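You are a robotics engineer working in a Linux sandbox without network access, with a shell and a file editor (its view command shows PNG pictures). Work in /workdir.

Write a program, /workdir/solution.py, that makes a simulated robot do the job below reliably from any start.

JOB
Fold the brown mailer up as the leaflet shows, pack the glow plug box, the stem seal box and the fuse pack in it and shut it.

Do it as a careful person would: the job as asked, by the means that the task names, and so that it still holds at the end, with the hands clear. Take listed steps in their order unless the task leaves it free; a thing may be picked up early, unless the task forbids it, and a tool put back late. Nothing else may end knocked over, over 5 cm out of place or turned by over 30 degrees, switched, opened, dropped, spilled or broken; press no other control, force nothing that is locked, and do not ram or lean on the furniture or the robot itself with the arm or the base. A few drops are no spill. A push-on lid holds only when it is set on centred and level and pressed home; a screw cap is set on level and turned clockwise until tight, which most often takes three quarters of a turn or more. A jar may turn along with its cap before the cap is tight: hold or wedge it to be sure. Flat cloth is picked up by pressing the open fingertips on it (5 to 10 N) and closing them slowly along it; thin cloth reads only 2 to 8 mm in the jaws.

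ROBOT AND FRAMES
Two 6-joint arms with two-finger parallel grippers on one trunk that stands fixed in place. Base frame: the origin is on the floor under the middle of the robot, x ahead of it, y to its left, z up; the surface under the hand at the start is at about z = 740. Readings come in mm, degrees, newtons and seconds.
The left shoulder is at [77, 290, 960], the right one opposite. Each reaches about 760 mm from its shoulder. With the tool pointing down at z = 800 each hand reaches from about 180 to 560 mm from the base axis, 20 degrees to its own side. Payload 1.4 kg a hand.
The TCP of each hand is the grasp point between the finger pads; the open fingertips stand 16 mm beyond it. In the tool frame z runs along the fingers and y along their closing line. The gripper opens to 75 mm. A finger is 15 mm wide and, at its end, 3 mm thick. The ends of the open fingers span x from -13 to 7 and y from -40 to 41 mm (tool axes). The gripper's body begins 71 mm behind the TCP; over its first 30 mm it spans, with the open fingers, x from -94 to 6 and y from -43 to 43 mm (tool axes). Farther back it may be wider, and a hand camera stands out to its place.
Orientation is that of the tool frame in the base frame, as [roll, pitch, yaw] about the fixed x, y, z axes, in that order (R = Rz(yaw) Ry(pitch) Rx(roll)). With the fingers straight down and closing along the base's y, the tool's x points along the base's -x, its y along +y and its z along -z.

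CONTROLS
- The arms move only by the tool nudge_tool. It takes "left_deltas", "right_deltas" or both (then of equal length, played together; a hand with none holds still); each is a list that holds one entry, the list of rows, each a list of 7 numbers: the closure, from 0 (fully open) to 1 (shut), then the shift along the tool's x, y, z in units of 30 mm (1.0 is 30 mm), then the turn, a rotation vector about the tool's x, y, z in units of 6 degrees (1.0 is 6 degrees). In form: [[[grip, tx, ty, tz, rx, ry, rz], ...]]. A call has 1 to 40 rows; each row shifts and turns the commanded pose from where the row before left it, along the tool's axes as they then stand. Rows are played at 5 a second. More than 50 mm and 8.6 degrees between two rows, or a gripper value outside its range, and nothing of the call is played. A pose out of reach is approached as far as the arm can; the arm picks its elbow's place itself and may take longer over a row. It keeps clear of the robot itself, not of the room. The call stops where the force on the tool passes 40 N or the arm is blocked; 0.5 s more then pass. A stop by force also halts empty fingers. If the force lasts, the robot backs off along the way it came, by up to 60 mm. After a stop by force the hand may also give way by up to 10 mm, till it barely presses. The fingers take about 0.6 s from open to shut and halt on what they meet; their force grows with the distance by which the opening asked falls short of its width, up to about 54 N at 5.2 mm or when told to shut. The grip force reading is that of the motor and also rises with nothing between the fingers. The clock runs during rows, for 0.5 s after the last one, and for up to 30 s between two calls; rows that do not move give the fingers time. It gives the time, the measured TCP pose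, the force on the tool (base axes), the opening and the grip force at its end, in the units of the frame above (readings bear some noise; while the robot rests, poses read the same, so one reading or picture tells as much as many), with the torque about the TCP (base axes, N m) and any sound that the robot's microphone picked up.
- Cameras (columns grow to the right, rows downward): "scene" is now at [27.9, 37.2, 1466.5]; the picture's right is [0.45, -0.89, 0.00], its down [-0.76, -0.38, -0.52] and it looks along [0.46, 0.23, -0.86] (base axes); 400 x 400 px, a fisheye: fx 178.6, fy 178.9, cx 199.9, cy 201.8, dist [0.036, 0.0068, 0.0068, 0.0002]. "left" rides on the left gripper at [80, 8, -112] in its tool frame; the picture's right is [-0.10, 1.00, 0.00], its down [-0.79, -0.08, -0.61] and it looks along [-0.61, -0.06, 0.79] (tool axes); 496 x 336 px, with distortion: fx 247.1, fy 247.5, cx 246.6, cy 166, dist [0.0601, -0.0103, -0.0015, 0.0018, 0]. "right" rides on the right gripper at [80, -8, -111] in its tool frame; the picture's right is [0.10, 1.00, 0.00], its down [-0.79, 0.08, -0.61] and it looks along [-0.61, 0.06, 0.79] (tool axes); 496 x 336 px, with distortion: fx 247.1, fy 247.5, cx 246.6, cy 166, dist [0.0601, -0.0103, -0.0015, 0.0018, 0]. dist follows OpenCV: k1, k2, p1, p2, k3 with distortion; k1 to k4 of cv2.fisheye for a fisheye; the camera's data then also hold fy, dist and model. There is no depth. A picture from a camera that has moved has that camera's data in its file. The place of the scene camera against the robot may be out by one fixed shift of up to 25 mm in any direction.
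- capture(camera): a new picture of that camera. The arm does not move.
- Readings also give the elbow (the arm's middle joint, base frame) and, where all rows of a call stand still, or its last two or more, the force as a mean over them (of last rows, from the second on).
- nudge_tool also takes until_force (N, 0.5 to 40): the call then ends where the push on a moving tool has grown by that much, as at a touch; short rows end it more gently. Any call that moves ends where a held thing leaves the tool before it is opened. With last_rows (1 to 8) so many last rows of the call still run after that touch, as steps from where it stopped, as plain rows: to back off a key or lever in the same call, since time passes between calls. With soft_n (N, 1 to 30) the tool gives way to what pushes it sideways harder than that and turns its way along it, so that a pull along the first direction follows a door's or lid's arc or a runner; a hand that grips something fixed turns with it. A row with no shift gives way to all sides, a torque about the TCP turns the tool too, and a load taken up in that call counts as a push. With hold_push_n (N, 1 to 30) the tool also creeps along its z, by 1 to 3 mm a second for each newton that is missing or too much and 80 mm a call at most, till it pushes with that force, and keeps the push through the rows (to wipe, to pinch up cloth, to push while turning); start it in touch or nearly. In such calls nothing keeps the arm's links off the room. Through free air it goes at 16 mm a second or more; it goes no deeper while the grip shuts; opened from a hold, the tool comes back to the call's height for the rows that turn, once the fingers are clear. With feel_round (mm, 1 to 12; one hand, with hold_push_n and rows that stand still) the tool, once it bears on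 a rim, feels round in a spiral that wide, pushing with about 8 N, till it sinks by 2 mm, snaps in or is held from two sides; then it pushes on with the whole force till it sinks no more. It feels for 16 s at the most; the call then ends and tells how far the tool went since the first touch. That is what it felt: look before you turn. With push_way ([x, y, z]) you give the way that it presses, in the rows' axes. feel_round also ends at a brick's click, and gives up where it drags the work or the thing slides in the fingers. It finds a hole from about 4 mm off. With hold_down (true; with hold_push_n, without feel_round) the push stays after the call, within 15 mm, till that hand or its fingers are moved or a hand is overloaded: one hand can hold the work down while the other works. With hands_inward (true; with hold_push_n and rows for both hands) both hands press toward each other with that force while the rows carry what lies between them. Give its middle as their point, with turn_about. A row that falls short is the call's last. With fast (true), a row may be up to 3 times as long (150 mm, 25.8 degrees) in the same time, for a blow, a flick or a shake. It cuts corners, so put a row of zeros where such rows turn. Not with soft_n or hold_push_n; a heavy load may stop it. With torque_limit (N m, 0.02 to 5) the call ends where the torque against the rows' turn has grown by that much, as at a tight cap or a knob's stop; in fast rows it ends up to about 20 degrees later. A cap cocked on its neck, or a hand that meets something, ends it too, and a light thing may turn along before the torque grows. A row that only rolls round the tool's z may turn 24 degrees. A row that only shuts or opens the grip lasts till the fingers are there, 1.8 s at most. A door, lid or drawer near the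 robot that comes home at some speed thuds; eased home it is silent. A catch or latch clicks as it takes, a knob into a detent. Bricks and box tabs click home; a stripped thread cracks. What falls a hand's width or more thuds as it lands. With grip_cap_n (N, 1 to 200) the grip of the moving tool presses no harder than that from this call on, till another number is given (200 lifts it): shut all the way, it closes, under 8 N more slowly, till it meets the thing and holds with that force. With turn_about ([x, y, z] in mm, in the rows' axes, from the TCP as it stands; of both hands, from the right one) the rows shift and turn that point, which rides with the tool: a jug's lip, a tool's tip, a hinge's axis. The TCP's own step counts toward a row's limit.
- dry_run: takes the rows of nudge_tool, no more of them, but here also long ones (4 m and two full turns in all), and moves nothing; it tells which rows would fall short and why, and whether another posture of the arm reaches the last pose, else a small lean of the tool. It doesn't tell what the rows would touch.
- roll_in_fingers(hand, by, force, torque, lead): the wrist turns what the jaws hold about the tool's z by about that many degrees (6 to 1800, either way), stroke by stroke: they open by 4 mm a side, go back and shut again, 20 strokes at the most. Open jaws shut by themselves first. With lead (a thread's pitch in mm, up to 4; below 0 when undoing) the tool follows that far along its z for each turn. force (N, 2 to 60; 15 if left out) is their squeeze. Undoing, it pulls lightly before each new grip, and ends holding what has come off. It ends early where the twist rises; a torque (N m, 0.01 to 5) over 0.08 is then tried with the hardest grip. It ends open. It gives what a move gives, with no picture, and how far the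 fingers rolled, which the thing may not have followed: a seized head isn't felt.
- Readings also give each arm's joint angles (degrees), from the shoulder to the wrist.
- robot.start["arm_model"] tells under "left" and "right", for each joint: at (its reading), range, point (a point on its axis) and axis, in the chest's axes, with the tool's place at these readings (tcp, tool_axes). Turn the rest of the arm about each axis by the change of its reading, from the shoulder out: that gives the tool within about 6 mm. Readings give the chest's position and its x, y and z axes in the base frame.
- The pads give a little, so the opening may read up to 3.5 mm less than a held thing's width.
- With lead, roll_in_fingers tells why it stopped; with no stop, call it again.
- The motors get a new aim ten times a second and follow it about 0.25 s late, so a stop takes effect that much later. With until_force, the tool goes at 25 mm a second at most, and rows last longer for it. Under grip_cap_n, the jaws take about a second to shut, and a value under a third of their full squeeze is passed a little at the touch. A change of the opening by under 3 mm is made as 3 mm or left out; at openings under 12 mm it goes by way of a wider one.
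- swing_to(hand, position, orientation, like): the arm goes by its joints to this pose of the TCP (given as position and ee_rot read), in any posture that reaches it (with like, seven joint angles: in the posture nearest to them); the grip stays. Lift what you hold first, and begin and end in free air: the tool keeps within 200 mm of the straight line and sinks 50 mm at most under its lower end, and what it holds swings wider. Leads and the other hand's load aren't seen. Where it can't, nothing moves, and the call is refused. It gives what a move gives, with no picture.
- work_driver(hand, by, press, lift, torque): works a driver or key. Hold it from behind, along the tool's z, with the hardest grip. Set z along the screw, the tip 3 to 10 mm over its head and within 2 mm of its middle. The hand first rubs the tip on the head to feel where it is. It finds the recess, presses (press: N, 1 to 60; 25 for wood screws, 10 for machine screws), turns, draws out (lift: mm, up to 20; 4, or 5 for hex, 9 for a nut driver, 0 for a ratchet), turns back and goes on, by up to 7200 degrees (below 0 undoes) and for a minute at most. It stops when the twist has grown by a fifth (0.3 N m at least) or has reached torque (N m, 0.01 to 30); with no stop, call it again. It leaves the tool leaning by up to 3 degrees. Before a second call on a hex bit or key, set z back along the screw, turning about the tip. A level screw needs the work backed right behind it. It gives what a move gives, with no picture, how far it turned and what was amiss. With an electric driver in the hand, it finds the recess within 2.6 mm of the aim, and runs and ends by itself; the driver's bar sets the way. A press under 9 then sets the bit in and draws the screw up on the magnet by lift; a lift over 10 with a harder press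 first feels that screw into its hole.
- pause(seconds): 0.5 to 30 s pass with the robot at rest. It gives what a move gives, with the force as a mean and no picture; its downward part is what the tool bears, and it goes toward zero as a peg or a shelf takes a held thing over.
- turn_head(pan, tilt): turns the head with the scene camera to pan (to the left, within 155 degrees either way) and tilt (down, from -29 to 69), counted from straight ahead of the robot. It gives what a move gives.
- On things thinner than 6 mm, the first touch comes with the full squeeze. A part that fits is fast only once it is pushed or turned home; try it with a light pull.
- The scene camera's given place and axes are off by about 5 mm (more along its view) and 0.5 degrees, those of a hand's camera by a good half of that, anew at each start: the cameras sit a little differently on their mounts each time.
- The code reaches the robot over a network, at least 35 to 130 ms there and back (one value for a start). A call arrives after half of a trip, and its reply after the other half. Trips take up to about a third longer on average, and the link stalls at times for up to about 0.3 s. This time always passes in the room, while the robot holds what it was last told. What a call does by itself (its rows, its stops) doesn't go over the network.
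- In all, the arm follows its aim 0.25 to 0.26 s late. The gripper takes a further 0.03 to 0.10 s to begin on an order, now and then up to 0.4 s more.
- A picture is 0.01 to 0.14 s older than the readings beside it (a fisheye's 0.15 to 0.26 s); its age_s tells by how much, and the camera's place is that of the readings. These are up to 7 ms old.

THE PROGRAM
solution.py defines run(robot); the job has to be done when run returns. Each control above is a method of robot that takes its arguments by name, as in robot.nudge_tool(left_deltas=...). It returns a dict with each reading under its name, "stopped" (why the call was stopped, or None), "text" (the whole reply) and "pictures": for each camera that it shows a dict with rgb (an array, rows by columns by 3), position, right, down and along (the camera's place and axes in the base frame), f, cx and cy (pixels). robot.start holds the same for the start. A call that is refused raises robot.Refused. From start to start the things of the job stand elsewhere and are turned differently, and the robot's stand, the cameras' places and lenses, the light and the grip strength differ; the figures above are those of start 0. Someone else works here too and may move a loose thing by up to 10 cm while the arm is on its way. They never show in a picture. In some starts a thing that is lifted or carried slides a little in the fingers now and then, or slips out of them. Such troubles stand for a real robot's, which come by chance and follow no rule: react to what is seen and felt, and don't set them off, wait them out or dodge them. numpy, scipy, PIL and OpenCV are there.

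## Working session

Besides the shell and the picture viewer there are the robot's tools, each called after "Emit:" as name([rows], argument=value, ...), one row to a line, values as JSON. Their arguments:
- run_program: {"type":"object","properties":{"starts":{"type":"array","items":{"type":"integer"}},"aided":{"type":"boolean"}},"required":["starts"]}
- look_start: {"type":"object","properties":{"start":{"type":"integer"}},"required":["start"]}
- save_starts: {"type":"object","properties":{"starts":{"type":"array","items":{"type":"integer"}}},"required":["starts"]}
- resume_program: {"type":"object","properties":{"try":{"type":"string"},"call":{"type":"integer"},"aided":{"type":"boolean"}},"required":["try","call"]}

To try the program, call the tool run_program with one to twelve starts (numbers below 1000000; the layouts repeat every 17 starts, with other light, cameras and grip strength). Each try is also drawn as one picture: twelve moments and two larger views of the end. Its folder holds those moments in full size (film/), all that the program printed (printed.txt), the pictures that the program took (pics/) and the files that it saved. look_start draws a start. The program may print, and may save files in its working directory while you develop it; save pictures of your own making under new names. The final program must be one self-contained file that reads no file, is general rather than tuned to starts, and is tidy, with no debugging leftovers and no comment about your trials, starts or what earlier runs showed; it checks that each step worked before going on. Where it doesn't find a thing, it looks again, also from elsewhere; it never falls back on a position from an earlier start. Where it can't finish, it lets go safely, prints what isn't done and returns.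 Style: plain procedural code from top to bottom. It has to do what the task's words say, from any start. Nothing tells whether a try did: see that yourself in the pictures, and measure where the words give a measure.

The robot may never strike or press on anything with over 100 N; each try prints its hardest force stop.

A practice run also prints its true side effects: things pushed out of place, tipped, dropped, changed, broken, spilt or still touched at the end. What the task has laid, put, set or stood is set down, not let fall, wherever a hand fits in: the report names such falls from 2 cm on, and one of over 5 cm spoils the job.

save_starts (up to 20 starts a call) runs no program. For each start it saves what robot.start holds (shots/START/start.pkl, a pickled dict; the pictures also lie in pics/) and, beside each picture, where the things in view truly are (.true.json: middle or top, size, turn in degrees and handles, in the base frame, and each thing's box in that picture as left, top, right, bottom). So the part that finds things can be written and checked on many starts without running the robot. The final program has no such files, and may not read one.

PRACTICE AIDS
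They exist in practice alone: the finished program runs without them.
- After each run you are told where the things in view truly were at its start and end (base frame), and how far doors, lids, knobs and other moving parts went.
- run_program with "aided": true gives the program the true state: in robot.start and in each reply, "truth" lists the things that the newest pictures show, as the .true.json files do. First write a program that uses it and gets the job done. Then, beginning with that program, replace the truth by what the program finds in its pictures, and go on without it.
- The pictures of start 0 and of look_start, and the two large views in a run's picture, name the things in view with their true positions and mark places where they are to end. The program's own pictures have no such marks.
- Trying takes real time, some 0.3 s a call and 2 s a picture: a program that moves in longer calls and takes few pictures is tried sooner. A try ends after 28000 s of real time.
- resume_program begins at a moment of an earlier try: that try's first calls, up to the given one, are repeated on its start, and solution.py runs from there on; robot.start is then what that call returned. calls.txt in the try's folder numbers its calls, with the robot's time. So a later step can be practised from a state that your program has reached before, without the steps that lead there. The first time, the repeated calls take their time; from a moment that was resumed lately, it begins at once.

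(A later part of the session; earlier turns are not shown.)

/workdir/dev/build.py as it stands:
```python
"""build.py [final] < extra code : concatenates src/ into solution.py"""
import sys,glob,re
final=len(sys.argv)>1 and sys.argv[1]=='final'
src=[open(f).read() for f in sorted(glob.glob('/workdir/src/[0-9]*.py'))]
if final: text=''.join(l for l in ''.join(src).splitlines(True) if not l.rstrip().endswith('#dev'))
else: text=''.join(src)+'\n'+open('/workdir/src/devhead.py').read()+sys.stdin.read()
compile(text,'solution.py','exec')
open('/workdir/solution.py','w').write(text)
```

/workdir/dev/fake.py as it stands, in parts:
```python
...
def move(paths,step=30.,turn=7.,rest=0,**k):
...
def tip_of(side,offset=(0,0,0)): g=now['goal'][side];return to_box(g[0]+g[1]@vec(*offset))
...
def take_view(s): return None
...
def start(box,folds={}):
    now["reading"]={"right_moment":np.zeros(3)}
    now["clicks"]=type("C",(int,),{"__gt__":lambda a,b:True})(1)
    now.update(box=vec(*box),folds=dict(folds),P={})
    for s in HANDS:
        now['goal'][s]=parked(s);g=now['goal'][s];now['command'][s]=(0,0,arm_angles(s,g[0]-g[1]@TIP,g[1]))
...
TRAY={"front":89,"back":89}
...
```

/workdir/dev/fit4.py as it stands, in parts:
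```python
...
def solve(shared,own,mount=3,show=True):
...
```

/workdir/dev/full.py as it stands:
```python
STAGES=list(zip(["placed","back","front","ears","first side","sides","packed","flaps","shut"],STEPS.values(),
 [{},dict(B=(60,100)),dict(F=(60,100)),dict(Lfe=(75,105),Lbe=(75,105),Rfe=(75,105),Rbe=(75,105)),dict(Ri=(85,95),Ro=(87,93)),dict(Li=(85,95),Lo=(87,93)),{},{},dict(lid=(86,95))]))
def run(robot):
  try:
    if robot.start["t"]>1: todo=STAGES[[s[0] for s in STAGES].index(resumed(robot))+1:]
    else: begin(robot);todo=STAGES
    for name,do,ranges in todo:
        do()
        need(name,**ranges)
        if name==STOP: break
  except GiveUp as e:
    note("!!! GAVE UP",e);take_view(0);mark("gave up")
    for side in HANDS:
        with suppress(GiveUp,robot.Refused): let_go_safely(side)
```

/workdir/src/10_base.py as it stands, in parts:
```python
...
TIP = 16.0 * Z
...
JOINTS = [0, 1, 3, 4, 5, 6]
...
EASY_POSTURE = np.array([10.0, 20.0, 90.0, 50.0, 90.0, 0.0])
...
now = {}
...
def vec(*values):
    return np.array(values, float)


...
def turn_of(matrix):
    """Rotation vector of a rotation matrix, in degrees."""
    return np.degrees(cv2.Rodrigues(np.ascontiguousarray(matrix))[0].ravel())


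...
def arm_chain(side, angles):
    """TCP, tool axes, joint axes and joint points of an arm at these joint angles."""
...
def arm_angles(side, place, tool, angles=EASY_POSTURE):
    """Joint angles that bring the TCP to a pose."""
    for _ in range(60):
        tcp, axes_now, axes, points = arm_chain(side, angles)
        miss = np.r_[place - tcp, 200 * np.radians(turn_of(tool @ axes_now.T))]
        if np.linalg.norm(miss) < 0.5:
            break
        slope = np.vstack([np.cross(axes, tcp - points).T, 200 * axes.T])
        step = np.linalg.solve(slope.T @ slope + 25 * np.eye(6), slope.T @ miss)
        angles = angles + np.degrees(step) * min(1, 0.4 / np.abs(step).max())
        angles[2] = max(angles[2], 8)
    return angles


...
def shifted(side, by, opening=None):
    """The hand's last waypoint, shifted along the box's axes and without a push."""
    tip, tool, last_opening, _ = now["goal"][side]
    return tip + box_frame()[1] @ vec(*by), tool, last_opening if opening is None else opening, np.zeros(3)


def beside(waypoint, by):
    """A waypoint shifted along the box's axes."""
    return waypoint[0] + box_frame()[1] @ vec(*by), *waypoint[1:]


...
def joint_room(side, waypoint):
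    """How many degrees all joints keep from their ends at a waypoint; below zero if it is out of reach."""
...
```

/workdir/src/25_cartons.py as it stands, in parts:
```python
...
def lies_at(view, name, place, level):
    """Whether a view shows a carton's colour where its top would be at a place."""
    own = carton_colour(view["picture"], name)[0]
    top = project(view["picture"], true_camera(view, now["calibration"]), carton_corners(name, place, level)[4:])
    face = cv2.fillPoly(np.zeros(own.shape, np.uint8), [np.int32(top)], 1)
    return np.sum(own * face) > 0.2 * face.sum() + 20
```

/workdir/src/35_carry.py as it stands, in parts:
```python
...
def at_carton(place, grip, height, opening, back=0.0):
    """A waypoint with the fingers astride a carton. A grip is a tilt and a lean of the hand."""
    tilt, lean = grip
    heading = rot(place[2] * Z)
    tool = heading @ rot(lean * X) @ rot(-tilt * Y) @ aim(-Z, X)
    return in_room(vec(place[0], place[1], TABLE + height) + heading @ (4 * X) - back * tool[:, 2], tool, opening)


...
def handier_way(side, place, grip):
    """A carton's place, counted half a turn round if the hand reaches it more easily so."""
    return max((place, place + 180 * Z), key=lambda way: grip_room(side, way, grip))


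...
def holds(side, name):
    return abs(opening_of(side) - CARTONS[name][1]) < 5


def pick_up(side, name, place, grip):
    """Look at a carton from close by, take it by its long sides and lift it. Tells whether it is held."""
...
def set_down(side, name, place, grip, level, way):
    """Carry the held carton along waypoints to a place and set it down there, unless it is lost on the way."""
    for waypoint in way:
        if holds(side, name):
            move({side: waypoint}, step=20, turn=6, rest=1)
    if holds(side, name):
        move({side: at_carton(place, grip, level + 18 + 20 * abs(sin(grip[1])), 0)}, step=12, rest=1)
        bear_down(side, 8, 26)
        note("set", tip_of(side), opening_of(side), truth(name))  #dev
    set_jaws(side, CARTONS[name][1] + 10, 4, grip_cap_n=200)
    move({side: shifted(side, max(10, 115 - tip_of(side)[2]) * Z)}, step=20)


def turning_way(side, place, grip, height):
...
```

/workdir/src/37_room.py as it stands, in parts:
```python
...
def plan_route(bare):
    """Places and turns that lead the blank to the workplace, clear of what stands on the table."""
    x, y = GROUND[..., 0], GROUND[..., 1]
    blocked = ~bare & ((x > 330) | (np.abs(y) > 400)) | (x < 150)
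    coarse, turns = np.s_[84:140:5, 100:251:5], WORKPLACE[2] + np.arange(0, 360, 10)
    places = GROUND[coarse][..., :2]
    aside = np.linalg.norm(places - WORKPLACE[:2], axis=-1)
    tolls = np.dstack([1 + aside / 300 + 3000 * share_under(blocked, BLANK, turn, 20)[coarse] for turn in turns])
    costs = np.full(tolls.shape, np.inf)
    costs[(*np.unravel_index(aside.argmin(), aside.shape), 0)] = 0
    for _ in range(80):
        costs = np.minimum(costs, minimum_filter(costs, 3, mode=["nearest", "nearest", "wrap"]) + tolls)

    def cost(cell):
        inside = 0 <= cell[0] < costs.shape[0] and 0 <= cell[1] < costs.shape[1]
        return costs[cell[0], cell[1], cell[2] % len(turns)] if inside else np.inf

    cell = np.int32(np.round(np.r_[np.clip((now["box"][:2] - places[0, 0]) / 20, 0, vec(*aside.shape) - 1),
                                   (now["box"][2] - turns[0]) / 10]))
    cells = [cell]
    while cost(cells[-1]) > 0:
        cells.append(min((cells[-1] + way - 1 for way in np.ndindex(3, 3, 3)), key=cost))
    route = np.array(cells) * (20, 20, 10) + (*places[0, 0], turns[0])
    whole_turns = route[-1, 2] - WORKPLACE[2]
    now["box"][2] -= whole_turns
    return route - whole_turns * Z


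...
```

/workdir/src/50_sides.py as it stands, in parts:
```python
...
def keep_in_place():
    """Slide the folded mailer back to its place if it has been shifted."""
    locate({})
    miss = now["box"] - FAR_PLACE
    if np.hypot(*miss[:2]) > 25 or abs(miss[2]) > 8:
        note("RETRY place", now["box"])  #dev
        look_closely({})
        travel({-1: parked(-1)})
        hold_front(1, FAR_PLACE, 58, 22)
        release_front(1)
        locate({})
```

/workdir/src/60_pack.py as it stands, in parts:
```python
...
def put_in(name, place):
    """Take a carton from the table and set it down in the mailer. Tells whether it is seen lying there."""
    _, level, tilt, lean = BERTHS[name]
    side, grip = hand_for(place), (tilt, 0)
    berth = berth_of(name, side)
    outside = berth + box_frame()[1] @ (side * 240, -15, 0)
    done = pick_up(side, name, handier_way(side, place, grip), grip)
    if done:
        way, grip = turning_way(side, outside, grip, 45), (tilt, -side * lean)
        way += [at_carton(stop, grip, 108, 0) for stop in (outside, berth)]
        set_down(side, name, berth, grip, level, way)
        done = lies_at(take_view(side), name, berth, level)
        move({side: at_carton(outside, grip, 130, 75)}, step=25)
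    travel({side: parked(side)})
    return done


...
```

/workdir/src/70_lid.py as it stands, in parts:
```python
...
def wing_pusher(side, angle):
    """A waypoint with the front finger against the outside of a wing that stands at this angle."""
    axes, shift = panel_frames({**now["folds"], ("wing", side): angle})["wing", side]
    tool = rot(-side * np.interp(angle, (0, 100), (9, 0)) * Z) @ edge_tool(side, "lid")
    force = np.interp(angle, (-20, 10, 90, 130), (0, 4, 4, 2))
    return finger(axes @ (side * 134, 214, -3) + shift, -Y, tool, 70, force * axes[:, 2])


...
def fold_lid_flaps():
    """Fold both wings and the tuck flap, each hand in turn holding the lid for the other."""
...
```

```bash
cd /workdir && grep -h "MARK \(sides\|packed\|flaps\|shut\)" runs/07[01]*/log.txt | sed 's/F=.*own/ own/; s/B=.*own/ own/' | cut -c1-110; cat src/20_vision.py | sed -n 1,400p
```

```text
=== MARK sides t 1025.4 (418,10,-94)  own [419.  10. -94.]
=== MARK packed t 1215.0 (421,14,-94)  own [422.  14. -94.]
=== MARK flaps t 1324.9 (418,13,-93)  own [421.  14. -94.]
=== MARK shut t 1394.4 (418,13,-91)  own [421.  14. -94.]
=== MARK sides t 849.6 (420,7,-94)  own [419.   9. -94.]
=== MARK packed t 1024.8 (420,8,-94)  own [420.  12. -94.]
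=== MARK flaps t 1127.5 (421,5,-92)  own [421.   7. -94.]
=== MARK shut t 1195.1 (421,6,-91)  own [421.   7. -94.]
=== MARK sides t 966.6 (419,3,-94) Lfe=90 Li=88 Lo=90 Lt=91 Ri=98 Rt=81  own [420.   5. -93.]
=== MARK packed t 1147.0 (422,8,-94) Lfe=90 Li=88 Lo=90 Lt=91 Ri=98 Rt=81  own [423.   9. -93.]
=== MARK flaps t 1251.4 (420,9,-94) Lfe=90 Li=89 Lo=90 Lt=91 Ri=98 Rt=81  own [423.   9. -94.]
=== MARK shut t 1321.6 (420,9,-93) Lfe=90 Li=89 Lo=90 Lt=91 Ri=98 Rt=81  own [423.   9. -94.]
=== MARK sides t 965.6 (416,2,-93) Lbe=90 Lfe=90 Li=91 Lo=90 Lt=88  own [416.   3. -94.]
=== MARK packed t 1147.5 (417,4,-94) Lbe=90 Lfe=90 Li=91 Lo=90 Lt=88  own [417.   6. -94.]
=== MARK flaps t 1250.8 (416,2,-93) Lbe=90 Lfe=90 Li=91 Lo=90 Lt=88 Rw=92 tuck=49  own [418.   4. -94.]
=== MARK sides t 936.2 (421,8,-94) Lbe=90 Lfe=90 Li=90 Lo=90 Lt=89 Ri=88  own [420.   7. -93.]
=== MARK packed t 1107.8 (423,12,-94) Lbe=90 Lfe=90 Li=90 Lo=90 Lt=89 Ri=88  own [423.  11. -94.]
=== MARK flaps t 1209.8 (423,12,-93) Lbe=90 Lfe=90 Li=90 Lo=90 Lt=89 Ri=88  own [424.  12. -94.]
=== MARK shut t 1280.6 (423,13,-92) Lbe=90 Lfe=90 Li=90 Lo=90 Lt=89 Ri=88  own [424.  12. -94.]
=== MARK sides t 1043.6 (418,8,-95) Lfe=90 Li=89 Lt=90 Rbe=90  own [417.   6. -94.]
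=== MARK packed t 1262.2 (422,5,-97) Lfe=90 Li=89 Lt=90 Rbe=90  own [421.   5. -97.]
=== MARK sides t 1015.9 (422,7,-96) Lbe=90 Lfe=90 Li=90 Lo=90 Lt=90  own [423.   6. -95.]
=== MARK packed t 1195.5 (424,9,-96) Lbe=90 Lfe=90 Li=90 Lo=90 Lt=90  own [426.   9. -96.]
=== MARK flaps t 1298.9 (424,9,-95) Lbe=90 Lfe=90 Li=90 Lo=90 Lt=90  own [424.   9. -97.]
=== MARK shut t 1366.8 (426,12,-94) Lbe=90 Lfe=90 Li=90 Lo=90 Lt=90  own [424.   9. -97.]
=== MARK sides t 1003.1 (419,6,-96)  own [421.   7. -95.]
=== MARK packed t 1193.5 (420,7,-96)  own [422.   8. -95.]
=== MARK flaps t 1299.3 (418,8,-95)  own [420.   8. -96.]
=== MARK shut t 1376.2 (422,10,-94)  own [420.   8. -96.]
=== MARK sides t 1086.7 (423,5,-93) Lbe=90 Lfe=90 Li=89 Lo=90 Lt=90  own [421.   3. -93.]
=== MARK packed t 1267.9 (424,6,-93) Lbe=90 Lfe=90 Li=89 Lo=90 Lt=90  own [424.   5. -94.]
=== MARK flaps t 1372.6 (421,5,-92) Lbe=90 Lfe=90 Li=90 Lo=90 Lt=90  own [424.   5. -93.]
=== MARK shut t 1444.7 (424,6,-92) Lbe=90 Lfe=90 Li=90 Lo=90 Lt=90  own [424.   5. -93.]


# ---------------------------------------------------------------- the mailer's shape

def mirrored(half):
    return half + [(-x, y) for x, y in half[::-1]]


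def arc(x, y, radius, first, last):
    return [(x + radius * cos(a), y + radius * sin(a)) for a in np.linspace(first, last, 5)]


def blank_panels():
    """For each panel: its parent, its direction from the crease, the crease's place, its outline."""
    ear = [(99.8, 64), (152, 64), (157, 68), (157, 116), (133, 130), (99.8, 132)]
    wing = [(92, 137), (100, 138), (110, 141.5), (120, 147.5), (130, 155.5), (140, 166), (150, 179),
            (155.5, 188), (155.5, 225), (92, 248)]
    inner = [(183, 58.6), (253, 56), (253, 44), (256, 42), (256, 22), (253, 20)]
    panels = {
        "bottom": (None, Y, 0, mirrored([(103, -61.5), (103, 61.5)])),
        "front": ("bottom", -Y, 61.5, mirrored(arc(0, -134.5, 11, 80, 0) + [(100, -134.5), (100, -61.5)])),
        "back": ("bottom", Y, 61.5, mirrored([(100, 61.5), (100, 134.5)])),
        "lid": ("back", Y, 134.5, mirrored([(92, 134.5), (92, 254)])),
        "tuck": ("lid", Y, 254, mirrored([(88, 254)] + arc(76, 308, 12, 0, 90))),
    }
    for side in HANDS:
        for name, parent, crease, outline in [
            ("front ear", "front", 99.8, [(x, -y) for x, y in ear]),
            ("back ear", "back", 99.8, ear),
            ("wing", "lid", 92, wing),
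            ("outer", "bottom", 103, [(103, -63), (176.3, -63), (176.3, 63), (103, 63)]),
            ("top", ("outer", side), 176.3, [(176.3, -58.8), (183, -58.8), (183, 58.8), (176.3, 58.8)]),
            ("inner", ("top", side), 183, inner + [(x, -y) for x, y in inner[::-1]]),
        ]:
            panels[name, side] = parent, side * X, crease, [(side * x, y) for x, y in outline]
    return panels


def rim_points():
    """Points all round every panel: the panel's number, the point, and the direction along the rim."""
    found = []
    for number, (_, _, _, outline) in enumerate(PANELS.values()):
        corners = np.array(outline, float)
        following = np.roll(corners, -1, 0)
        sense = np.sign(np.sum(corners[:, 0] * following[:, 1] - corners[:, 1] * following[:, 0]))
        for a, b in zip(corners, following):
            count = max(1, round(np.linalg.norm(b - a) / 3))
            found += [[number, *(a + (b - a) * (i + 0.5) / count), 0, *(sense * unit(b - a)), 0] for i in range(count)]
    found = np.array(found)
    return found[:, 0].astype(int), found[:, 1:4], found[:, 4:]


PANELS = blank_panels()
BLANK = [outline for _, _, _, outline in PANELS.values()]
RIM_PANEL, RIM_POINT, RIM_ALONG = rim_points()


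def panel_frames(folds, box=(0, 0, 0), height=0.0):
    """Turn and shift that take each panel from the flat blank to its folded place."""
    frames = {"bottom": (rot(box[2] * Z), vec(box[0], box[1], height))}
    for name, (parent, outward, crease, _) in PANELS.items():
        if parent:
            hinge = outward * crease + 1.5 * Z
            fold = rot(np.cross(outward, Z) * folds.get(name, 0))
            turned, shift = frames[parent]
            frames[name] = turned @ fold, shift + turned @ (hinge - fold @ hinge)
    return frames


def on_panel(name, point, folds):
    """Where a point of the flat blank lies in the box frame when the mailer is folded so."""
    turned, shift = panel_frames(folds)[name]
    return turned @ vec(*point) + shift


def on_panels(frames, numbers, points):
    turns, shifts = (np.array([frames[name][i] for name in PANELS]) for i in (0, 1))
    return np.einsum("nij,nj->ni", turns[numbers], points) + shifts[numbers]


# ---------------------------------------------------------------- cameras

def project(picture, camera, points):
    seen = (points - camera[0]) @ camera[1]
    k = picture["dist"]
    if picture["model"] == "fisheye":
        radius = np.hypot(seen[..., 0], seen[..., 1]) + 1e-9
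        angle = np.arctan2(radius, seen[..., 2])
        scale = angle * np.polyval([k[3], k[2], k[1], k[0], 1], angle ** 2) / radius
        x, y = seen[..., 0] * scale, seen[..., 1] * scale
    else:
        a, b = (np.clip(seen[..., i] / np.maximum(seen[..., 2], 1e-3), -1.6, 1.6) for i in (0, 1))
        square = a * a + b * b
        scale = np.polyval([k[4], k[1], k[0], 1], square)
        x = a * scale + 2 * k[2] * a * b + k[3] * (square + 2 * a * a)
        y = b * scale + k[2] * (square + 2 * b * b) + 2 * k[3] * a * b
    return np.stack([picture["f"] * x + picture["cx"], picture["fy"] * y + picture["cy"]], -1)


def given_camera(picture):
    u, _, v = np.linalg.svd(np.column_stack([picture["right"], picture["down"], picture["along"]]))
    return vec(*picture["position"]), u @ v


def mounted_camera(view, calibration):
    """A hand camera's pose relative to the hand as it is read, with its mount corrected."""
    place, axes = view["camera"]
    mount = arm_errors(view["side"], calibration)[1]
    return place + view["tool"] @ mount[:3], rot(view["tool"] @ mount[3:]) @ axes


def true_camera(view, calibration):
    if not view["side"]:
        place, axes = view["camera"]
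        return place + calibration[30:33], rot(calibration[33:36]) @ axes
    place, axes = mounted_camera(view, calibration)
    turned, shift = arm_shift(view["side"], view["angles"], calibration)
    return turned @ place + shift, turned @ axes


def take_view(side):
    """A picture from a hand's camera or, with side 0, from the head's."""
    name = HANDS.get(side, "scene")
    reply = now["robot"].capture(camera=name)
    picture = reply["pictures"][name]
    view = {"side": side, "picture": picture, "camera": given_camera(picture), "edges": card_edges(picture)}
    if side:
        view["tcp"], view["tool"], view["angles"] = read_pose(side, now["reading"])
    keep_view(view, reply)  #dev
    return view


def colours(picture):
    """Warmth (red over blue), purpleness (red and blue over green) and brightness of each pixel."""
    red, green, blue = cv2.split(cv2.GaussianBlur(picture["rgb"].astype(np.float32), (0, 0), 0.6) + 2)
    light = red + green + blue
    return (red - blue) / light, (red + blue - 2 * green) / light, light


def sample(image, pixels):
    height, width = image.shape[:2]
    columns, rows = np.clip(np.round(pixels).astype(int), 0, [width - 1, height - 1]).T
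    return image[rows, columns]


def card_edges(picture):
    """Pixels and outward normals along the border between brown card and the bare table."""
    nothing = np.zeros((0, 2)), np.zeros((0, 2))
    warm, purple, light = colours(picture)
    brown = (warm > 0.09) & (warm < 0.26) & (np.abs(purple + 0.02) < 0.06) & (light > 200)
    solid = cv2.erode(brown.astype(np.uint8), np.ones((5, 5)))
    if solid.sum() < 50:
        return nothing
    card = [np.median(channel[solid > 0]) for channel in (warm, purple, light)]
    grey = (cv2.dilate(solid, np.ones((25, 25))) > 0) & (warm < card[0] - 0.09) & (light > 0.5 * card[2])
    if grey.sum() < 50:
        return nothing
    table = [np.median(channel[grey]) for channel in (warm, purple)]
    share = (warm - table[0]) / (card[0] - table[0])
    is_card = (np.abs(share - 1) < 0.4) & (np.abs(purple - card[1]) < 0.05) & (light > 0.3 * card[2])
    is_table = (np.abs(share) < 0.35) & (np.abs(purple - table[1]) < 0.04) & (np.abs(light / card[2] - 0.95) < 0.5)
    fine = cv2.resize(np.clip(share, 0, 1), None, fx=4, fy=4, interpolation=cv2.INTER_LINEAR) > 0.5
    lines = [(line[:, 0] + 0.5) / 4 - 0.5
             for line in cv2.findContours(fine.astype(np.uint8), cv2.RETR_LIST, cv2.CHAIN_APPROX_NONE)[0]
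             if len(line) > 60]
    pixels = np.vstack([line[::6] for line in lines])
    along = np.vstack([(np.roll(line, -8, 0) - np.roll(line, 8, 0))[::6] for line in lines])
    normals = np.c_[-along[:, 1], along[:, 0]] / (np.linalg.norm(along, axis=1)[:, None] + 1e-9)
    good = (pixels > 3).all(1) & (pixels < vec(*light.shape[::-1]) - 4).all(1)
    good &= sample(is_card, pixels - 4 * normals)
    good &= sample(is_table, pixels + 2.5 * normals) & sample(is_table, pixels + 4 * normals)
    return pixels[good] + normals[good] / 8, normals[good]


def silhouette(picture, camera, frames):
    """The rim points that stand out against the background: panel, flat point, pixel, normal."""
    height, width = picture["rgb"].shape[:2]
    under, over = (on_panels(frames, RIM_PANEL, RIM_POINT + level * Z) for level in (0, 3))
    low, high = project(picture, camera, under), project(picture, camera, over)
    covered = np.zeros((2 * height, 2 * width), np.uint8)
    for number in range(len(PANELS)):
        for face in (low, high):
            cv2.fillPoly(covered, [np.int32((face[RIM_PANEL == number] * 2 + 0.5) * 16)], 1, shift=4)
    along = project(picture, camera, on_panels(frames, RIM_PANEL, RIM_POINT + RIM_ALONG)) - low
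    along *= (np.sign(np.sum((over - under) * (camera[0] - under), 1)) / (np.linalg.norm(along, axis=1) + 1e-9))[:, None]
    normals = np.c_[-along[:, 1], along[:, 0]]
    upper = np.sum((high - low) * normals, 1)[:, None] > 0
    points, pixels = RIM_POINT + 3 * Z * upper, np.where(upper, high, low)
    seen = (under - camera[0]) @ camera[1]
    good = (seen[:, 2] > 0.55 * np.linalg.norm(seen, axis=1)) & (pixels > -30).all(1)
    good &= (pixels < [width + 30, height + 30]).all(1)
    for gap in (1.5, 3):
        good &= sample(covered, (pixels + gap * normals) * 2 + 0.5) == 0
    return RIM_PANEL[good], points[good], pixels[good], normals[good]


def fit_outline(views, state, guess, spread, reaches, also=None):
    """Fit unknowns so that the mailer's outline lies on the edges in the views.

    state(unknowns) gives the panels' frames and a camera pose for each view. Returns the unknowns,
    their covariance and the number of edge points that agree in the end.
    """
    values, prior, scale = guess, np.linalg.inv(spread), np.sqrt(np.diag(spread)) / 100
    for reach in reaches:
        frames, cameras = state(values)
        nudged = [state(values + step) for step in np.diag(scale)]
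        weight, pull, agreeing = prior.copy(), prior @ (guess - values), 0
        for number, view in enumerate(views):
            picture, (edges, edge_normals) = view["picture"], view["edges"]
            panels, points, pixels, normals = silhouette(picture, cameras[number], frames)
            if len(pixels) < 5 or len(edges) < 5:
                continue
            far, nearest = cKDTree(np.c_[pixels, reach * normals]).query(np.c_[edges, reach * edge_normals])
            misses = np.sum((edges - pixels[nearest]) * normals[nearest], 1)
            trust = (far < 1.5 * reach + 3) * np.clip(1 - (misses / reach) ** 2, 0, 1) ** 2 / (4 + reach ** 2)
            slopes = np.array([np.sum((project(picture, c[number], on_panels(f, panels, points)) - pixels) * normals, 1)
                               for f, c in nudged])[:, nearest] / scale[:, None]
            weight += (slopes * trust) @ slopes.T
            pull += slopes @ (trust * misses)
            agreeing += np.sum((trust > 0) & (np.abs(misses) < 1.5))
        if also:
            misses = also(values)
            slopes = np.array([misses - also(values + step) for step in np.diag(scale)]) / scale[:, None]
            weight += slopes @ slopes.T
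            pull += slopes @ misses
        values = values + np.linalg.solve(weight, pull)
    return values, np.linalg.inv(weight), agreeing


def fingertip_pixels(views):
    """Where the two open fingertips end in a hand's pictures; None if they don't stand out."""
    light = np.median([view["picture"]["rgb"].sum(-1) for view in views], 0).astype(np.float32)
    found = []
    for column, row in np.int32(project(views[0]["picture"], views[0]["camera"], fingertip_points(views[0]))):
        patch = cv2.resize(light[row - 20:row + 25, column - 22:column + 22], None, fx=4, fy=4)
        dark, bright = np.percentile(patch[-40:], 10), np.median(patch[:20])
        _, labels, stats, _ = cv2.connectedComponentsWithStats(np.uint8(patch < (dark + bright) / 2))
        if bright < 1.3 * dark or len(stats) < 2:
            return None
        rows, columns = np.nonzero(labels == 1 + np.argmax(stats[1:, cv2.CC_STAT_AREA]))
        found.append(vec(columns[rows < rows.min() + 6].mean() + 0.5, rows.min()) / 4 + [column - 22.5, row - 20.5])
    return np.array(found)


def fingertip_points(view):
    return view["tcp"] + np.array([[6.8, -39, 13], [6.8, 39, 13]]) @ view["tool"].T


def calibrate(views):
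    """Refine the arms' and cameras' errors and the blank's place from views of it. Tells whether they fit."""
    tips = []
    for side in HANDS:
        own = [view for view in views if view["side"] == side]
        pixels = fingertip_pixels(own)
        if pixels is not None:
            tips.append((own[0], pixels))

    def fingertip_misses(values):
        return np.ravel([pixels - project(view["picture"], mounted_camera(view, values), fingertip_points(view))
                         for view, pixels in tips]) / 0.4

    def state(values):
        return panel_frames({}, values[36:], TABLE), [true_camera(view, values) for view in views]

    spread = np.diag(vec(*np.zeros(36), 15, 15, 3) ** 2)
    spread[:36, :36] = now["doubt"]
    values, spread, agreeing = fit_outline(views, state, np.r_[now["calibration"], now["box"]], spread,
                                           (45, 35, 25, 18, 12, 8, 5, 4, 3), fingertip_misses)
    note("calibrated", agreeing, sum(len(v["edges"][0]) for v in views), len(tips), fingertip_misses(values), values[36:])  #dev
    fits = agreeing > 0.3 * sum(len(view["edges"][0]) for view in views)
    if fits:
        now["calibration"], now["box"], now["doubt"] = values[:36], values[36:], spread[:36, :36]
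    return fits


ARM_GUESS = [0, -0.4, 1.25, -0.3, 0, 0] + [0] * 6 + [1, 0, -3.8]
ARM_DOUBT = [0.4, 0.1, 0.15, 2.5, 2, 2.5] + [3] * 3 + [0.4] * 3 + [1.2, 1.2, 0.8]
FIRST_GUESS = vec(*ARM_GUESS, *ARM_GUESS, 0, 0, 0, 0, 0, 0)
FIRST_DOUBT = np.diag(vec(*ARM_DOUBT, *ARM_DOUBT, 15, 15, 15, 0.7, 0.7, 0.7) ** 2)


CELL = 4.0
GROUND = np.stack(np.meshgrid(np.arange(0, 950, CELL), np.arange(-700, 700, CELL), [TABLE], indexing="ij"), -1)[:, :, 0]


def on_table(view, image, height=0.0):
    """An image from the head camera, laid out on the cells of the table."""
    pixels = np.float32(project(view["picture"], true_camera(view, now["calibration"]), GROUND + height * Z))
    return cv2.remap(np.float32(image), pixels[..., 0], pixels[..., 1], cv2.INTER_LINEAR)


def grown(cells, by):
    """A map of the table's cells, grown by so many mm; below zero it shrinks."""
    if by < 0:
        return ~grown(~cells, -by)
    return cv2.distanceTransform(np.uint8(~cells), cv2.DIST_L2, 5) * CELL <= by


def footprint(outlines, place):
    """The table's cells under outlines that lie at x, y and a turn."""
    cells = np.zeros(GROUND.shape[:2], np.uint8)
    for outline in outlines:
        corners = np.array(outline) @ rot(place[2] * Z)[:2, :2].T + place[:2] - GROUND[0, 0, :2]
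        cv2.fillPoly(cells, [np.int32(np.round(corners / CELL))[:, ::-1]], 1)
    return cells > 0


def share_under(cells, outlines, turn, margin=0.0):
    """For outlines laid on each cell of the table at a turn: the share of them that lies on marked cells."""
    shape = np.float32(grown(footprint(outlines, vec(*GROUND[100, 100, :2], turn)), margin)[:201, :201])
    return cv2.filter2D(np.float32(cells), -1, shape / shape.sum(), borderType=cv2.BORDER_REPLICATE)


def card_pixels(picture):
    warm, purple, light = colours(picture)
    return (warm > 0.085) & (warm < 0.32) & (np.abs(purple + 0.02) < 0.06) & (light > 60)


def find_blank(view):
    """The flat blank's place and turn, from the brown cells of the table; None if it isn't seen."""
    brown = grown(grown(on_table(view, card_pixels(view["picture"]), 3) > 0.5, -12), 12)
    best = (0.75, None)
    for yaw in range(-180, 180, 3):
        shares = share_under(brown, BLANK, yaw)
        if shares.max() > best[0]:
            best = shares.max(), vec(*GROUND.reshape(-1, 3)[shares.argmax(), :2], yaw)
    return best[1]


def mailer_pixels(view, folds, box):
    """The pixels that the mailer covers in a view if it lies and is folded so."""
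    camera, covered = true_camera(view, now["calibration"]), np.zeros(view["picture"]["rgb"].shape[:2], np.uint8)
    pixels = project(view["picture"], camera, on_panels(panel_frames(folds, box, TABLE), RIM_PANEL, RIM_POINT))
    for number in range(len(PANELS)):
        cv2.fillPoly(covered, [np.int32(pixels[RIM_PANEL == number] * 16)], 1, shift=4)
    return covered > 0


def climb(gain, place, steps):
    """The best place and turn that is found by trying ever shorter steps in all directions."""
    for step in steps:
        place = max((place + step * (vec(*way) - 1) * (1, 1, 0.5) for way in np.ndindex(3, 3, 3)), key=gain)
    return place


def measure(views, doubts, slack=(15, 15, 5), reaches=(25, 18, 12, 8, 5, 4, 3)):
    """Update the mailer's place, and the folds named in doubts, from views."""
    names = list(doubts)
    cameras = [true_camera(view, now["calibration"]) for view in views]

    def state(values):
        return panel_frames({**now["folds"], **dict(zip(names, values[3:]))}, values[:3], TABLE), cameras

    guess = np.r_[now["box"], [now["folds"].get(name, 0) for name in names]]
    values, spread, agreeing = fit_outline(views, state, guess, np.diag(vec(*slack, *doubts.values()) ** 2), reaches)
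    now["box"] = values[:3]
    now["folds"].update(zip(names, values[3:]))
    note("measured", now["box"], {(k if isinstance(k, str) else k[0] + "-+"[k[1] > 0]): round(v) for k, v in zip(names, values[3:])}, agreeing, "of", sum(len(view["edges"][0]) for view in views))  #dev


def locate(doubts):
    """Find the mailer anew with the head camera, even if it was moved far, and measure the folds in doubts."""
    view = take_view(0)
    card = card_pixels(view["picture"])

    def gain(box):
        return np.sum(2 * card[mailer_pixels(view, now["folds"], box)] - 1)

    found = climb(gain, now["box"], (32, 32, 16, 16, 16, 8, 8, 4))
    if gain(found) > 1.15 * gain(now["box"]):
        note("moved", now["box"], found)  #dev
        now["box"] = found
    measure([view], doubts)
    return view


def sticks_out(view, folds):
    """The share of brown in that part of a view which the mailer would cover only if it had these other folds."""
    expected = cv2.dilate(np.uint8(mailer_pixels(view, now["folds"], now["box"])), np.ones((9, 9))) > 0
    beyond = mailer_pixels(view, {**now["folds"], **folds}, now["box"]) & ~expected
    return np.sum(card_pixels(view["picture"]) & beyond) / (beyond.sum() + 30)
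```

```bash
cd /workdir && python3 - <<'E'
import re
p='src/35_carry.py'; s=open(p).read()
s=s.replace('''    """Carry the held carton along waypoints to a place and set it down there, unless it is lost on the way."""
    for waypoint in way:
        if holds(side, name):
            move({side: waypoint}, step=20, turn=6, rest=1)
    if holds(side, name):
''','''    """Carry the held carton along waypoints to a place and set it down there. Tells whether it got there."""
    for waypoint in way:
        if holds(side, name):
            move({side: waypoint}, step=20, turn=6, rest=1)
    arrived = holds(side, name)
    if arrived:
''')
s=s.replace('''    move({side: shifted(side, max(10, 115 - tip_of(side)[2]) * Z)}, step=20)
''','''    move({side: shifted(side, max(10, 115 - tip_of(side)[2]) * Z)}, step=20)
    return arrived
''')
open(p,'w').write(s)
p='src/60_pack.py'; s=open(p).read()
s=s.replace('''    done = pick_up(side, name, handier_way(side, place, grip), grip)
    if done:
''','''    done = False
    if pick_up(side, name, handier_way(side, place, grip), grip):
''').replace('''        set_down(side, name, berth, grip, level, way)
        done = lies_at(take_view(side), name, berth, level)
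        move({side: at_carton(outside, grip, 130, 75)}, step=25)
''','''        if set_down(side, name, berth, grip, level, way):
            done = lies_at(take_view(side), name, berth, level)
            move({side: at_carton(outside, grip, 130, 75)}, step=25)
''')
open(p,'w').write(s)
p='src/50_sides.py'; s=open(p).read()
s=s.replace("if np.hypot(*miss[:2]) > 25 or abs(miss[2]) > 8:","if np.hypot(*miss[:2]) > 12 or abs(miss[2]) > 3:")
open(p,'w').write(s)
E
cat dev/tplace.py; cat dev/fake.py | head -120
```

```text
import fake,S,sys,io,re,contextlib
from fake import *
S.sticks_out=lambda *a:0
_tp=S.lid_cup
S.keep_in_place=lambda *a:0
W={}
_st=fake._state
def st(side,g,q):
    r=_st(side,g,q); W[side]=min(W.get(side,(99,)),(round(r[1]),r[2],sys._getframe(2).f_code.co_name)); return r
fake._state=st
for box in [(400,4,-90),(408,4,-90),(400,4,-87),(392,4,-90),(400,-10,-90),(400,20,-90),(400,4,-93),(385,4,-90)]:
    W.clear();start(box,TRAY);o=io.StringIO()
    with contextlib.redirect_stdout(o):
        fold_lid_flaps();shut_lid()
    print(box,W,re.findall(r' x\d+| LEAF\([^)]*\)| gap\d+',o.getvalue())[:6],flush=True)
"""fake robot: checks joint margins, table clearance, panel hits and hand gaps of every move"""
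from chk import *
import sys,types
CL={}
def _cloud(o,side):
    k=(round(o/3)*3,side)
    if k not in CL: CL[k]=cloud(*k)
    return CL[k]
VERB=dict(all=False)
def _state(side,g,q):
    tip,T,o,_=g;q=arm_angles(side,tip-T@TIP,T,q);c=arm_chain(side,q)
    mg=np.minimum(q-LIM[:,0],LIM[:,1]-q);m=mg.min() if np.linalg.norm(c[0]-tip+T@TIP)<2 else -99
    P,lab=_cloud(o,side);ax,pt=c[2][4],c[3][4];u=unit(np.cross(ax,(.3,.5,.8)));v=np.cross(ax,u)
    Mo=np.array([pt+ax*a+30*(u*cos(b)+v*sin(b)) for a in (0,22,45) for b in range(0,360,30)])
    return q,m,int(mg.argmin()),np.vstack([P@T.T+tip,Mo]),np.r_[lab,[5]*len(Mo)]
def move(paths,step=30.,turn=7.,rest=0,**k):
    goals=fine_steps(paths,max(step,10),max(turn,5));f=sys._getframe(1)
    if f.f_code.co_name=='travel': f=f.f_back
    M={s:(99,0) for s in paths};Zc={s:999 for s in paths};H={s:{} for s in paths};G=999;XB={s:999 for s in paths};LF={s:(999,0) for s in paths}
    for i in range(len(next(iter(goals.values())))):
        for s in paths:
            q,m,j,P,lab=_state(s,goals[s][i],now['command'][s][2]);now['goal'][s]=goals[s][i];now['command'][s]=(0,0,q);now['P'][s]=P
            M[s]=min(M[s],(round(m),j));far=lab%10>0;Zc[s]=min(Zc[s],round(P[far,2].min()-TABLE))
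            near=(np.abs(P[:,1])<440)&(P[:,2]<865)
            if near.any(): XB[s]=min(XB[s],round(P[near,0].min()))
            B=to_box(P)
            pts=arm_chain(s,q)[3];A=np.linspace(pts[2],pts[3],12)
            for Q,r,tag in((P,0,None),(A,40,'forearm')):
                u=(Q-(568,115,740))@rot(30*Y);d=np.linalg.norm(np.c_[np.maximum(-u[:,0],0),np.maximum(-u[:,1],0),np.maximum(u[:,2]-300,0)],axis=1)-r+np.minimum(-u[:,0],0)*(u[:,1]>0)
                LF[s]=min(LF[s],(round(d.min()),tag or LABEL[lab[d.argmin()]]))
            for n,(R,t) in panel_frames(now['folds']).items():
                if abs(R[2,2])>.99 and t[2]<1 and now['folds'].get(n,0)==0 and abs(on_panel(n,(*PANELS[n][3][1],0),now['folds'])[2])<5: continue
                Q=(B[far]-t)@R;d=np.hypot(sample(SD[n],Q[:,:2]+500),np.maximum(np.abs(Q[:,2]-1.5)-1.5,0));a=d.argmin()
                nm=(n if isinstance(n,str) else n[0]+'-+'[n[1]>0])
                if d[a]<H[s].get(nm,(7,))[0]: H[s][nm]=(round(float(d[a])),LABEL[lab[far][a]])
        if len(now['P'])==2: G=min(G,round(cKDTree(now['P'][1][::3]).query(now['P'][-1][::3])[0].min()))
    out=''
    for s in paths:
        w=(f" m{M[s][0]}j{M[s][1]}" if M[s][0]<10 else '')+(f" z{Zc[s]}" if Zc[s]<12 else '')+(f" x{XB[s]}" if XB[s]<165 else '')+(f" LEAF{LF[s]}" if LF[s][0]<25 else '')+''.join(f" {n}:{v[0]}{v[1]}" for n,v in H[s].items())
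        if w: out+=' '+HANDS[s][0]+w
    if G<50: out+=f' gap{G}'
    if out or VERB['all']: print(f"{f.f_code.co_name}:{f.f_lineno}",out)
    return True
def tip_of(side,offset=(0,0,0)): g=now['goal'][side];return to_box(g[0]+g[1]@vec(*offset))
def opening_of(side): return 6.
LABEL[5]='motor'
def take_view(s): return None
def measure(*a,**k): return 1.
def locate(*a,**k): now['folds'].setdefault('lid',0)
def need(*a,**k): print('--',a)
def parts(): return ''
def mark(n): print('--',n)
def note(*a): pass
def wait(s): pass
def start(box,folds={}):
    now["reading"]={"right_moment":np.zeros(3)}
    now["clicks"]=type("C",(int,),{"__gt__":lambda a,b:True})(1)
    now.update(box=vec(*box),folds=dict(folds),P={})
    for s in HANDS:
        now['goal'][s]=parked(s);g=now['goal'][s];now['command'][s]=(0,0,arm_angles(s,g[0]-g[1]@TIP,g[1]))
def push_of(s): return vec(0,0,-30)
import S as _S
for _n in 'parts push_of move tip_of opening_of take_view locate need measure mark note wait'.split(): setattr(_S,_n,globals()[_n])

TRAY={"front":89,"back":89}
for _s in (1,-1): TRAY.update({(n,_s):90 for n in("front ear","back ear","outer","top","inner")})
```

```bash
cd /workdir && (echo 'STOP=None'; cat dev/full.py) | python3 dev/build.py && cd dev && cat S.py | head -20; sed -i 's/^for box in .*/for box in eval(sys.argv[1]):/' tplace.py && time python3 tplace.py '[(422,5,-97),(426,8,-96),(426,8,-90),(402,8,-96),(402,8,-90),(414,20,-96),(414,-4,-96),(414,20,-90),(414,-4,-90)]' 2>&1 | cut -c1-200
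```

```text
"""offline access to the sources"""
import glob,pickle
for _f in sorted(glob.glob('/workdir/src/[0-9]*.py'))+['/workdir/src/devhead.py']: exec(compile(open(_f).read(),_f,'exec'))
def note(*a): print(*a)
_S0=pickle.load(open('/workdir/shots/0/start.pkl','rb'))
now.update(arm_model=_S0['arm_model'],chest=vec(0,0,960),calibration=FIRST_GUESS,doubt=FIRST_DOUBT,box=vec(410,0,-90),goal={},command={},folds={})
(422, 5, -97) {-1: (-2, 3, 'travel'), 1: (1, 5, 'fold_wing')} [" LEAF(18, 'motor')", " LEAF(20, 'motor')"]
(426, 8, -96) {-1: (-1, 3, 'travel'), 1: (3, 5, 'fold_wing')} [" LEAF(18, 'motor')", " LEAF(20, 'motor')"]
(426, 8, -90) {-1: (5, 3, 'crease_tuck_flap'), 1: (11, 5, 'fold_wing')} []
(402, 8, -96) {-1: (3, 3, 'travel'), 1: (2, 5, 'fold_wing')} []
(402, 8, -90) {-1: (1, 3, 'crease_tuck_flap'), 1: (11, 5, 'fold_wing')} []
(414, 20, -96) {-1: (-2, 3, 'travel'), 1: (0, 5, 'fold_wing')} []
(414, -4, -96) {-1: (4, 3, 'travel'), 1: (5, 5, 'fold_wing')} []
(414, 20, -90) {-1: (2, 3, 'crease_tuck_flap'), 1: (9, 5, 'fold_wing')} []
(414, -4, -90) {-1: (3, 3, 'crease_tuck_flap'), 1: (13, 3, 'travel')} []
real	0m17.921s
user	0m17.721s
sys	0m0.139s
```

```bash
cd /workdir/dev && cat > tpre.py <<'E'
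import fake,S
from fake import *
for box in [(422,5,-97),(414,20,-96),(426,8,-96),(414,8,-93),(402,8,-90)]:
    start(box,{**TRAY,'back':90,'lid':7})
    out=[]
    for side in (-1,1):
      s=wing_pusher(side,-36)
      for by in [(0,0,0),(90,0,40),(90,0,10),(70,0,20),(70,-20,20),(70,20,20),(90,-20,0)]:
        out.append(round(joint_room(side,beside(s,(side*by[0],*by[1:])))))
      out.append('|')
    print(box,out)
E
python3 tpre.py
```

```text
(422, 5, -97) [23, 11, 17, 21, 24, -129, 22, '|', 3, 24, 24, 19, 19, 18, 24, '|']
(414, 20, -96) [25, 12, 17, 21, 24, 17, 22, '|', 1, 22, 22, 17, 17, 16, 22, '|']
(426, 8, -96) [23, 12, 18, 22, 25, -131, 23, '|', 4, 24, 24, 19, 19, 19, 24, '|']
(414, 8, -93) [19, 23, 28, 32, 32, 29, 32, '|', 7, 28, 28, 23, 24, 23, 29, '|']
(402, 8, -90) [15, 31, 32, 31, 32, 30, 32, '|', 11, 32, 32, 27, 28, 27, 32, '|']
```

```bash
cd /workdir/dev && cat tall.py; python3 - <<'E'
import S
from S import *
print(np.array(now['arm_model']['left']['range'])[JOINTS].T)
print(np.array(now['arm_model']['right']['range'])[JOINTS].T)
E
cat > tpre.py <<'E'
import fake,S
from fake import *
start((422,5,-97),{**TRAY,'back':90,'lid':7})
s=wing_pusher(-1,-36)
for by in [(0,0,0),(90,0,40),(70,20,20)]:
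    g=beside(s,(-by[0],*by[1:]))
    print(arm_angles(-1,g[0]-g[1]@TIP,g[1]))
E
python3 tpre.py
```

```text
import fake,S,sys
from fake import *
def sl(r): now['box']=r[-1].copy()
S.slide_mailer=sl;S.sticks_out=lambda *a:0
S.pinch_under_palm=lambda *a:now.update(clicks=2)
start(WORKPLACE)
fold_back_wall();now['folds'].update({'back':68,('back ear',1):0,('back ear',-1):0});fold_front_wall();now['folds'].update({'front':75,('front ear',1):0});now['box']=vec(372,0,-91)
print('-- ears');fold_ears();now['folds']['back']=55;print('-- right');lock_right_side();print('-- left');lock_left_side();print('-- flaps');fold_lid_flaps()
_tp=S.lid_cup
def tp(l,t,*a,**k):
    r=_tp(l,t,*a,**k);now['folds'].update(lid=l,tuck=t);return r
S.lid_cup=tp
print('-- shut');shut_lid()
[[-148.  -88.    2.  -88.    2. -118.]
 [ 173.  118.  175.   88.  178.  118.]]
[[-148.  -88.    2.  -88.    2. -118.]
 [ 173.  118.  175.   88.  178.  118.]]
[ 0.7 51.3 72.5 45.3 34.4 94.7]
[-9.7 60.1 46.3 78.1 33.8 76.1]
[ -6.9 108.4   8.  133.6  33.8  80. ]
```

```bash
cd /workdir/dev && cat > tik.py <<'E'
import S,time
from S import *
def new(side, place, tool, angles=EASY_POSTURE, k=.5):
    for n in range(80):
        tcp, axes_now, axes, points = arm_chain(side, angles)
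        miss = np.r_[place - tcp, 200 * np.radians(turn_of(tool @ axes_now.T))]
        if np.linalg.norm(miss) < 0.5:
            break
        slope = np.vstack([np.cross(axes, tcp - points).T, 200 * axes.T])
        angles = angles + np.degrees(np.linalg.solve(slope.T @ slope + (25 + k*miss @ miss) * np.eye(6), slope.T @ miss))
        angles[2] = max(angles[2], 8)
    return angles
rng=np.random.default_rng(0)
Q=rng.uniform([-40,0,25,-60,20,-110],[70,80,140,85,160,110],(1500,6))
P=[(q,*arm_chain(-1,q)[:2]) for q in Q]
P=[p for p in P if 745<p[1][2]<1000 and p[1][0]>200]
print(len(P))
for name,f in [('old',arm_angles),('k.5',new),('k1',lambda *a:new(*a,k=1)),('k2',lambda *a:new(*a,k=2)),('k4',lambda *a:new(*a,k=4))]:
    t=time.time();e=np.array([np.abs(f(-1,p,T)-q).max() for q,p,T in P]);print(name,(e>3).sum(),round(time.time()-t,2))
E
python3 tik.py
```

```text
490
old 3 0.46
k.5 3 0.45
k1 3 0.52
k2 3 0.66
k4 3 0.94
```

```bash
cd /workdir/dev && cat >> tik.py <<'E'
import fake
bad={'old':0,'k.5':0,'k1':0,'k2':0};n=0
for i in range(300):
    fake.start(vec(418,8,-94)+rng.normal(size=3)*(6,6,2.5),{**fake.TRAY,'back':90,'lid':7})
    s=wing_pusher(-1,-36);g=beside(s,vec(-90,0,40)*rng.uniform(.3,1.1)+rng.normal(size=3)*10)
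    for name,f in [('old',arm_angles),('k.5',new),('k1',lambda *a:new(*a,k=1)),('k2',lambda *a:new(*a,k=2))]:
        q=f(-1,g[0]-g[1]@TIP,g[1]); bad[name]+=np.linalg.norm(arm_chain(-1,q)[0]-(g[0]-g[1]@TIP))>2
print(bad)
for q,p,T in P:
    r=new(-1,p,T,k=1)
    if np.abs(r-q).max()>3: print(q,r,np.linalg.norm(arm_chain(-1,r)[0]-p))
E
python3 tik.py
```

```text
490
old 3 0.44
k.5 3 0.43
k1 3 0.53
k2 3 0.67
k4 3 0.92
{'old': np.int64(16), 'k.5': np.int64(0), 'k1': np.int64(0), 'k2': np.int64(0)}
[ 65.2  57.3 129.9  76.6 132.3 -83.1] [  65.2 -152.1  230.2    5.7  227.7   96.9] 0.0029989563599002052
[-36.1  59.4 115.9  79.9  25.   68.8] [ -36.1   59.4  115.9   79.9   25.  -291.2] 0.0030304501655277834
[  61.    70.3   71.8   78.3  141.7 -104.3] [ 61.   70.3  71.9  78.2 141.7 255.6] 0.24121766865626892
```

```bash
cd /workdir && python3 - <<'E'
p='src/10_base.py'; s=open(p).read()
old='''        step = np.linalg.solve(slope.T @ slope + 25 * np.eye(6), slope.T @ miss)
        angles = angles + np.degrees(step) * min(1, 0.4 / np.abs(step).max())
'''
new='''        damping = (25 + miss @ miss) * np.eye(6)
        angles = angles + np.degrees(np.linalg.solve(slope.T @ slope + damping, slope.T @ miss))
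'''
assert old in s
s=s.replace(old,new).replace("    for _ in range(60):\n        tcp, axes_now","    for _ in range(80):\n        tcp, axes_now")
open(p,'w').write(s)
E
cd dev && cat > tpre.py <<'E'
import fake,S,sys,io,contextlib
from fake import *
S.sticks_out=lambda *a:0
S.keep_in_place=lambda *a:0
start((422,5,-97),TRAY)
fold_lid_flaps()
E
python3 tpre.py | grep ' m-\?[0-9]j' | cut -c1-100; echo; time python3 tall.py | grep -E '^--| m-?[0-9]j| x[0-9]|LEAF|Error|gap' | cut -c1-110
```

```text
pinch_edge:21  r m4j5 wing+:4body
set_jaws:301  r m4j5 wing+:0fin-
hold_lid:36  r m4j5 wing+:0fin-
fold_wing:56  l m9j3
pinch_edge:20  l m-2j3
pinch_edge:21  l m2j3
set_jaws:301  r m4j5 wing+:4body
leave_edge:28  r m7j5
fold_wing:57  r m3j5
fold_wing:58  r m3j5 wing+:0body
fold_wing:59  r m2j5 wing+:0body
set_jaws:301  r m2j5 lid:0fin- wing+:0fin-
set_jaws:301  r m2j5 wing+:0body
leave_edge:28  r m4j5 wing+:6body
crease_tuck_flap:78  l m9j3 tuck:0fin+
crease_tuck_flap:80  l m9j3 tuck:0fin-

-- ears
fold_ear:78  l LEAF(23, 'body')
-- right
-- rolled
-- left
straddle_side:199  l front ear-:0fin+ outer-:0fin+ top-:0fin+ inner-:4fin+ back ear-:1fin+ gap47
-- flaps
pinch_edge:20  l m8j3
fold_wing:57  r m7j5
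fold_wing:58  r m8j5 wing+:0body
fold_wing:59  r m7j5 wing+:0body
set_jaws:301  r m7j5 lid:0fin- wing+:0fin-
set_jaws:301  r m7j5 wing+:0body
leave_edge:28  r m9j5 wing+:6body
crease_tuck_flap:78  l m5j3 tuck:0fin+
crease_tuck_flap:80  l m5j3 tuck:0fin-
-- shut
real	0m12.193s
user	0m12.111s
sys	0m0.034s
```

```bash
cd /workdir && cp -r src bak/src_072 && (echo 'STOP=None'; cat dev/full.py) | python3 dev/build.py
```

```text
(no output)
```

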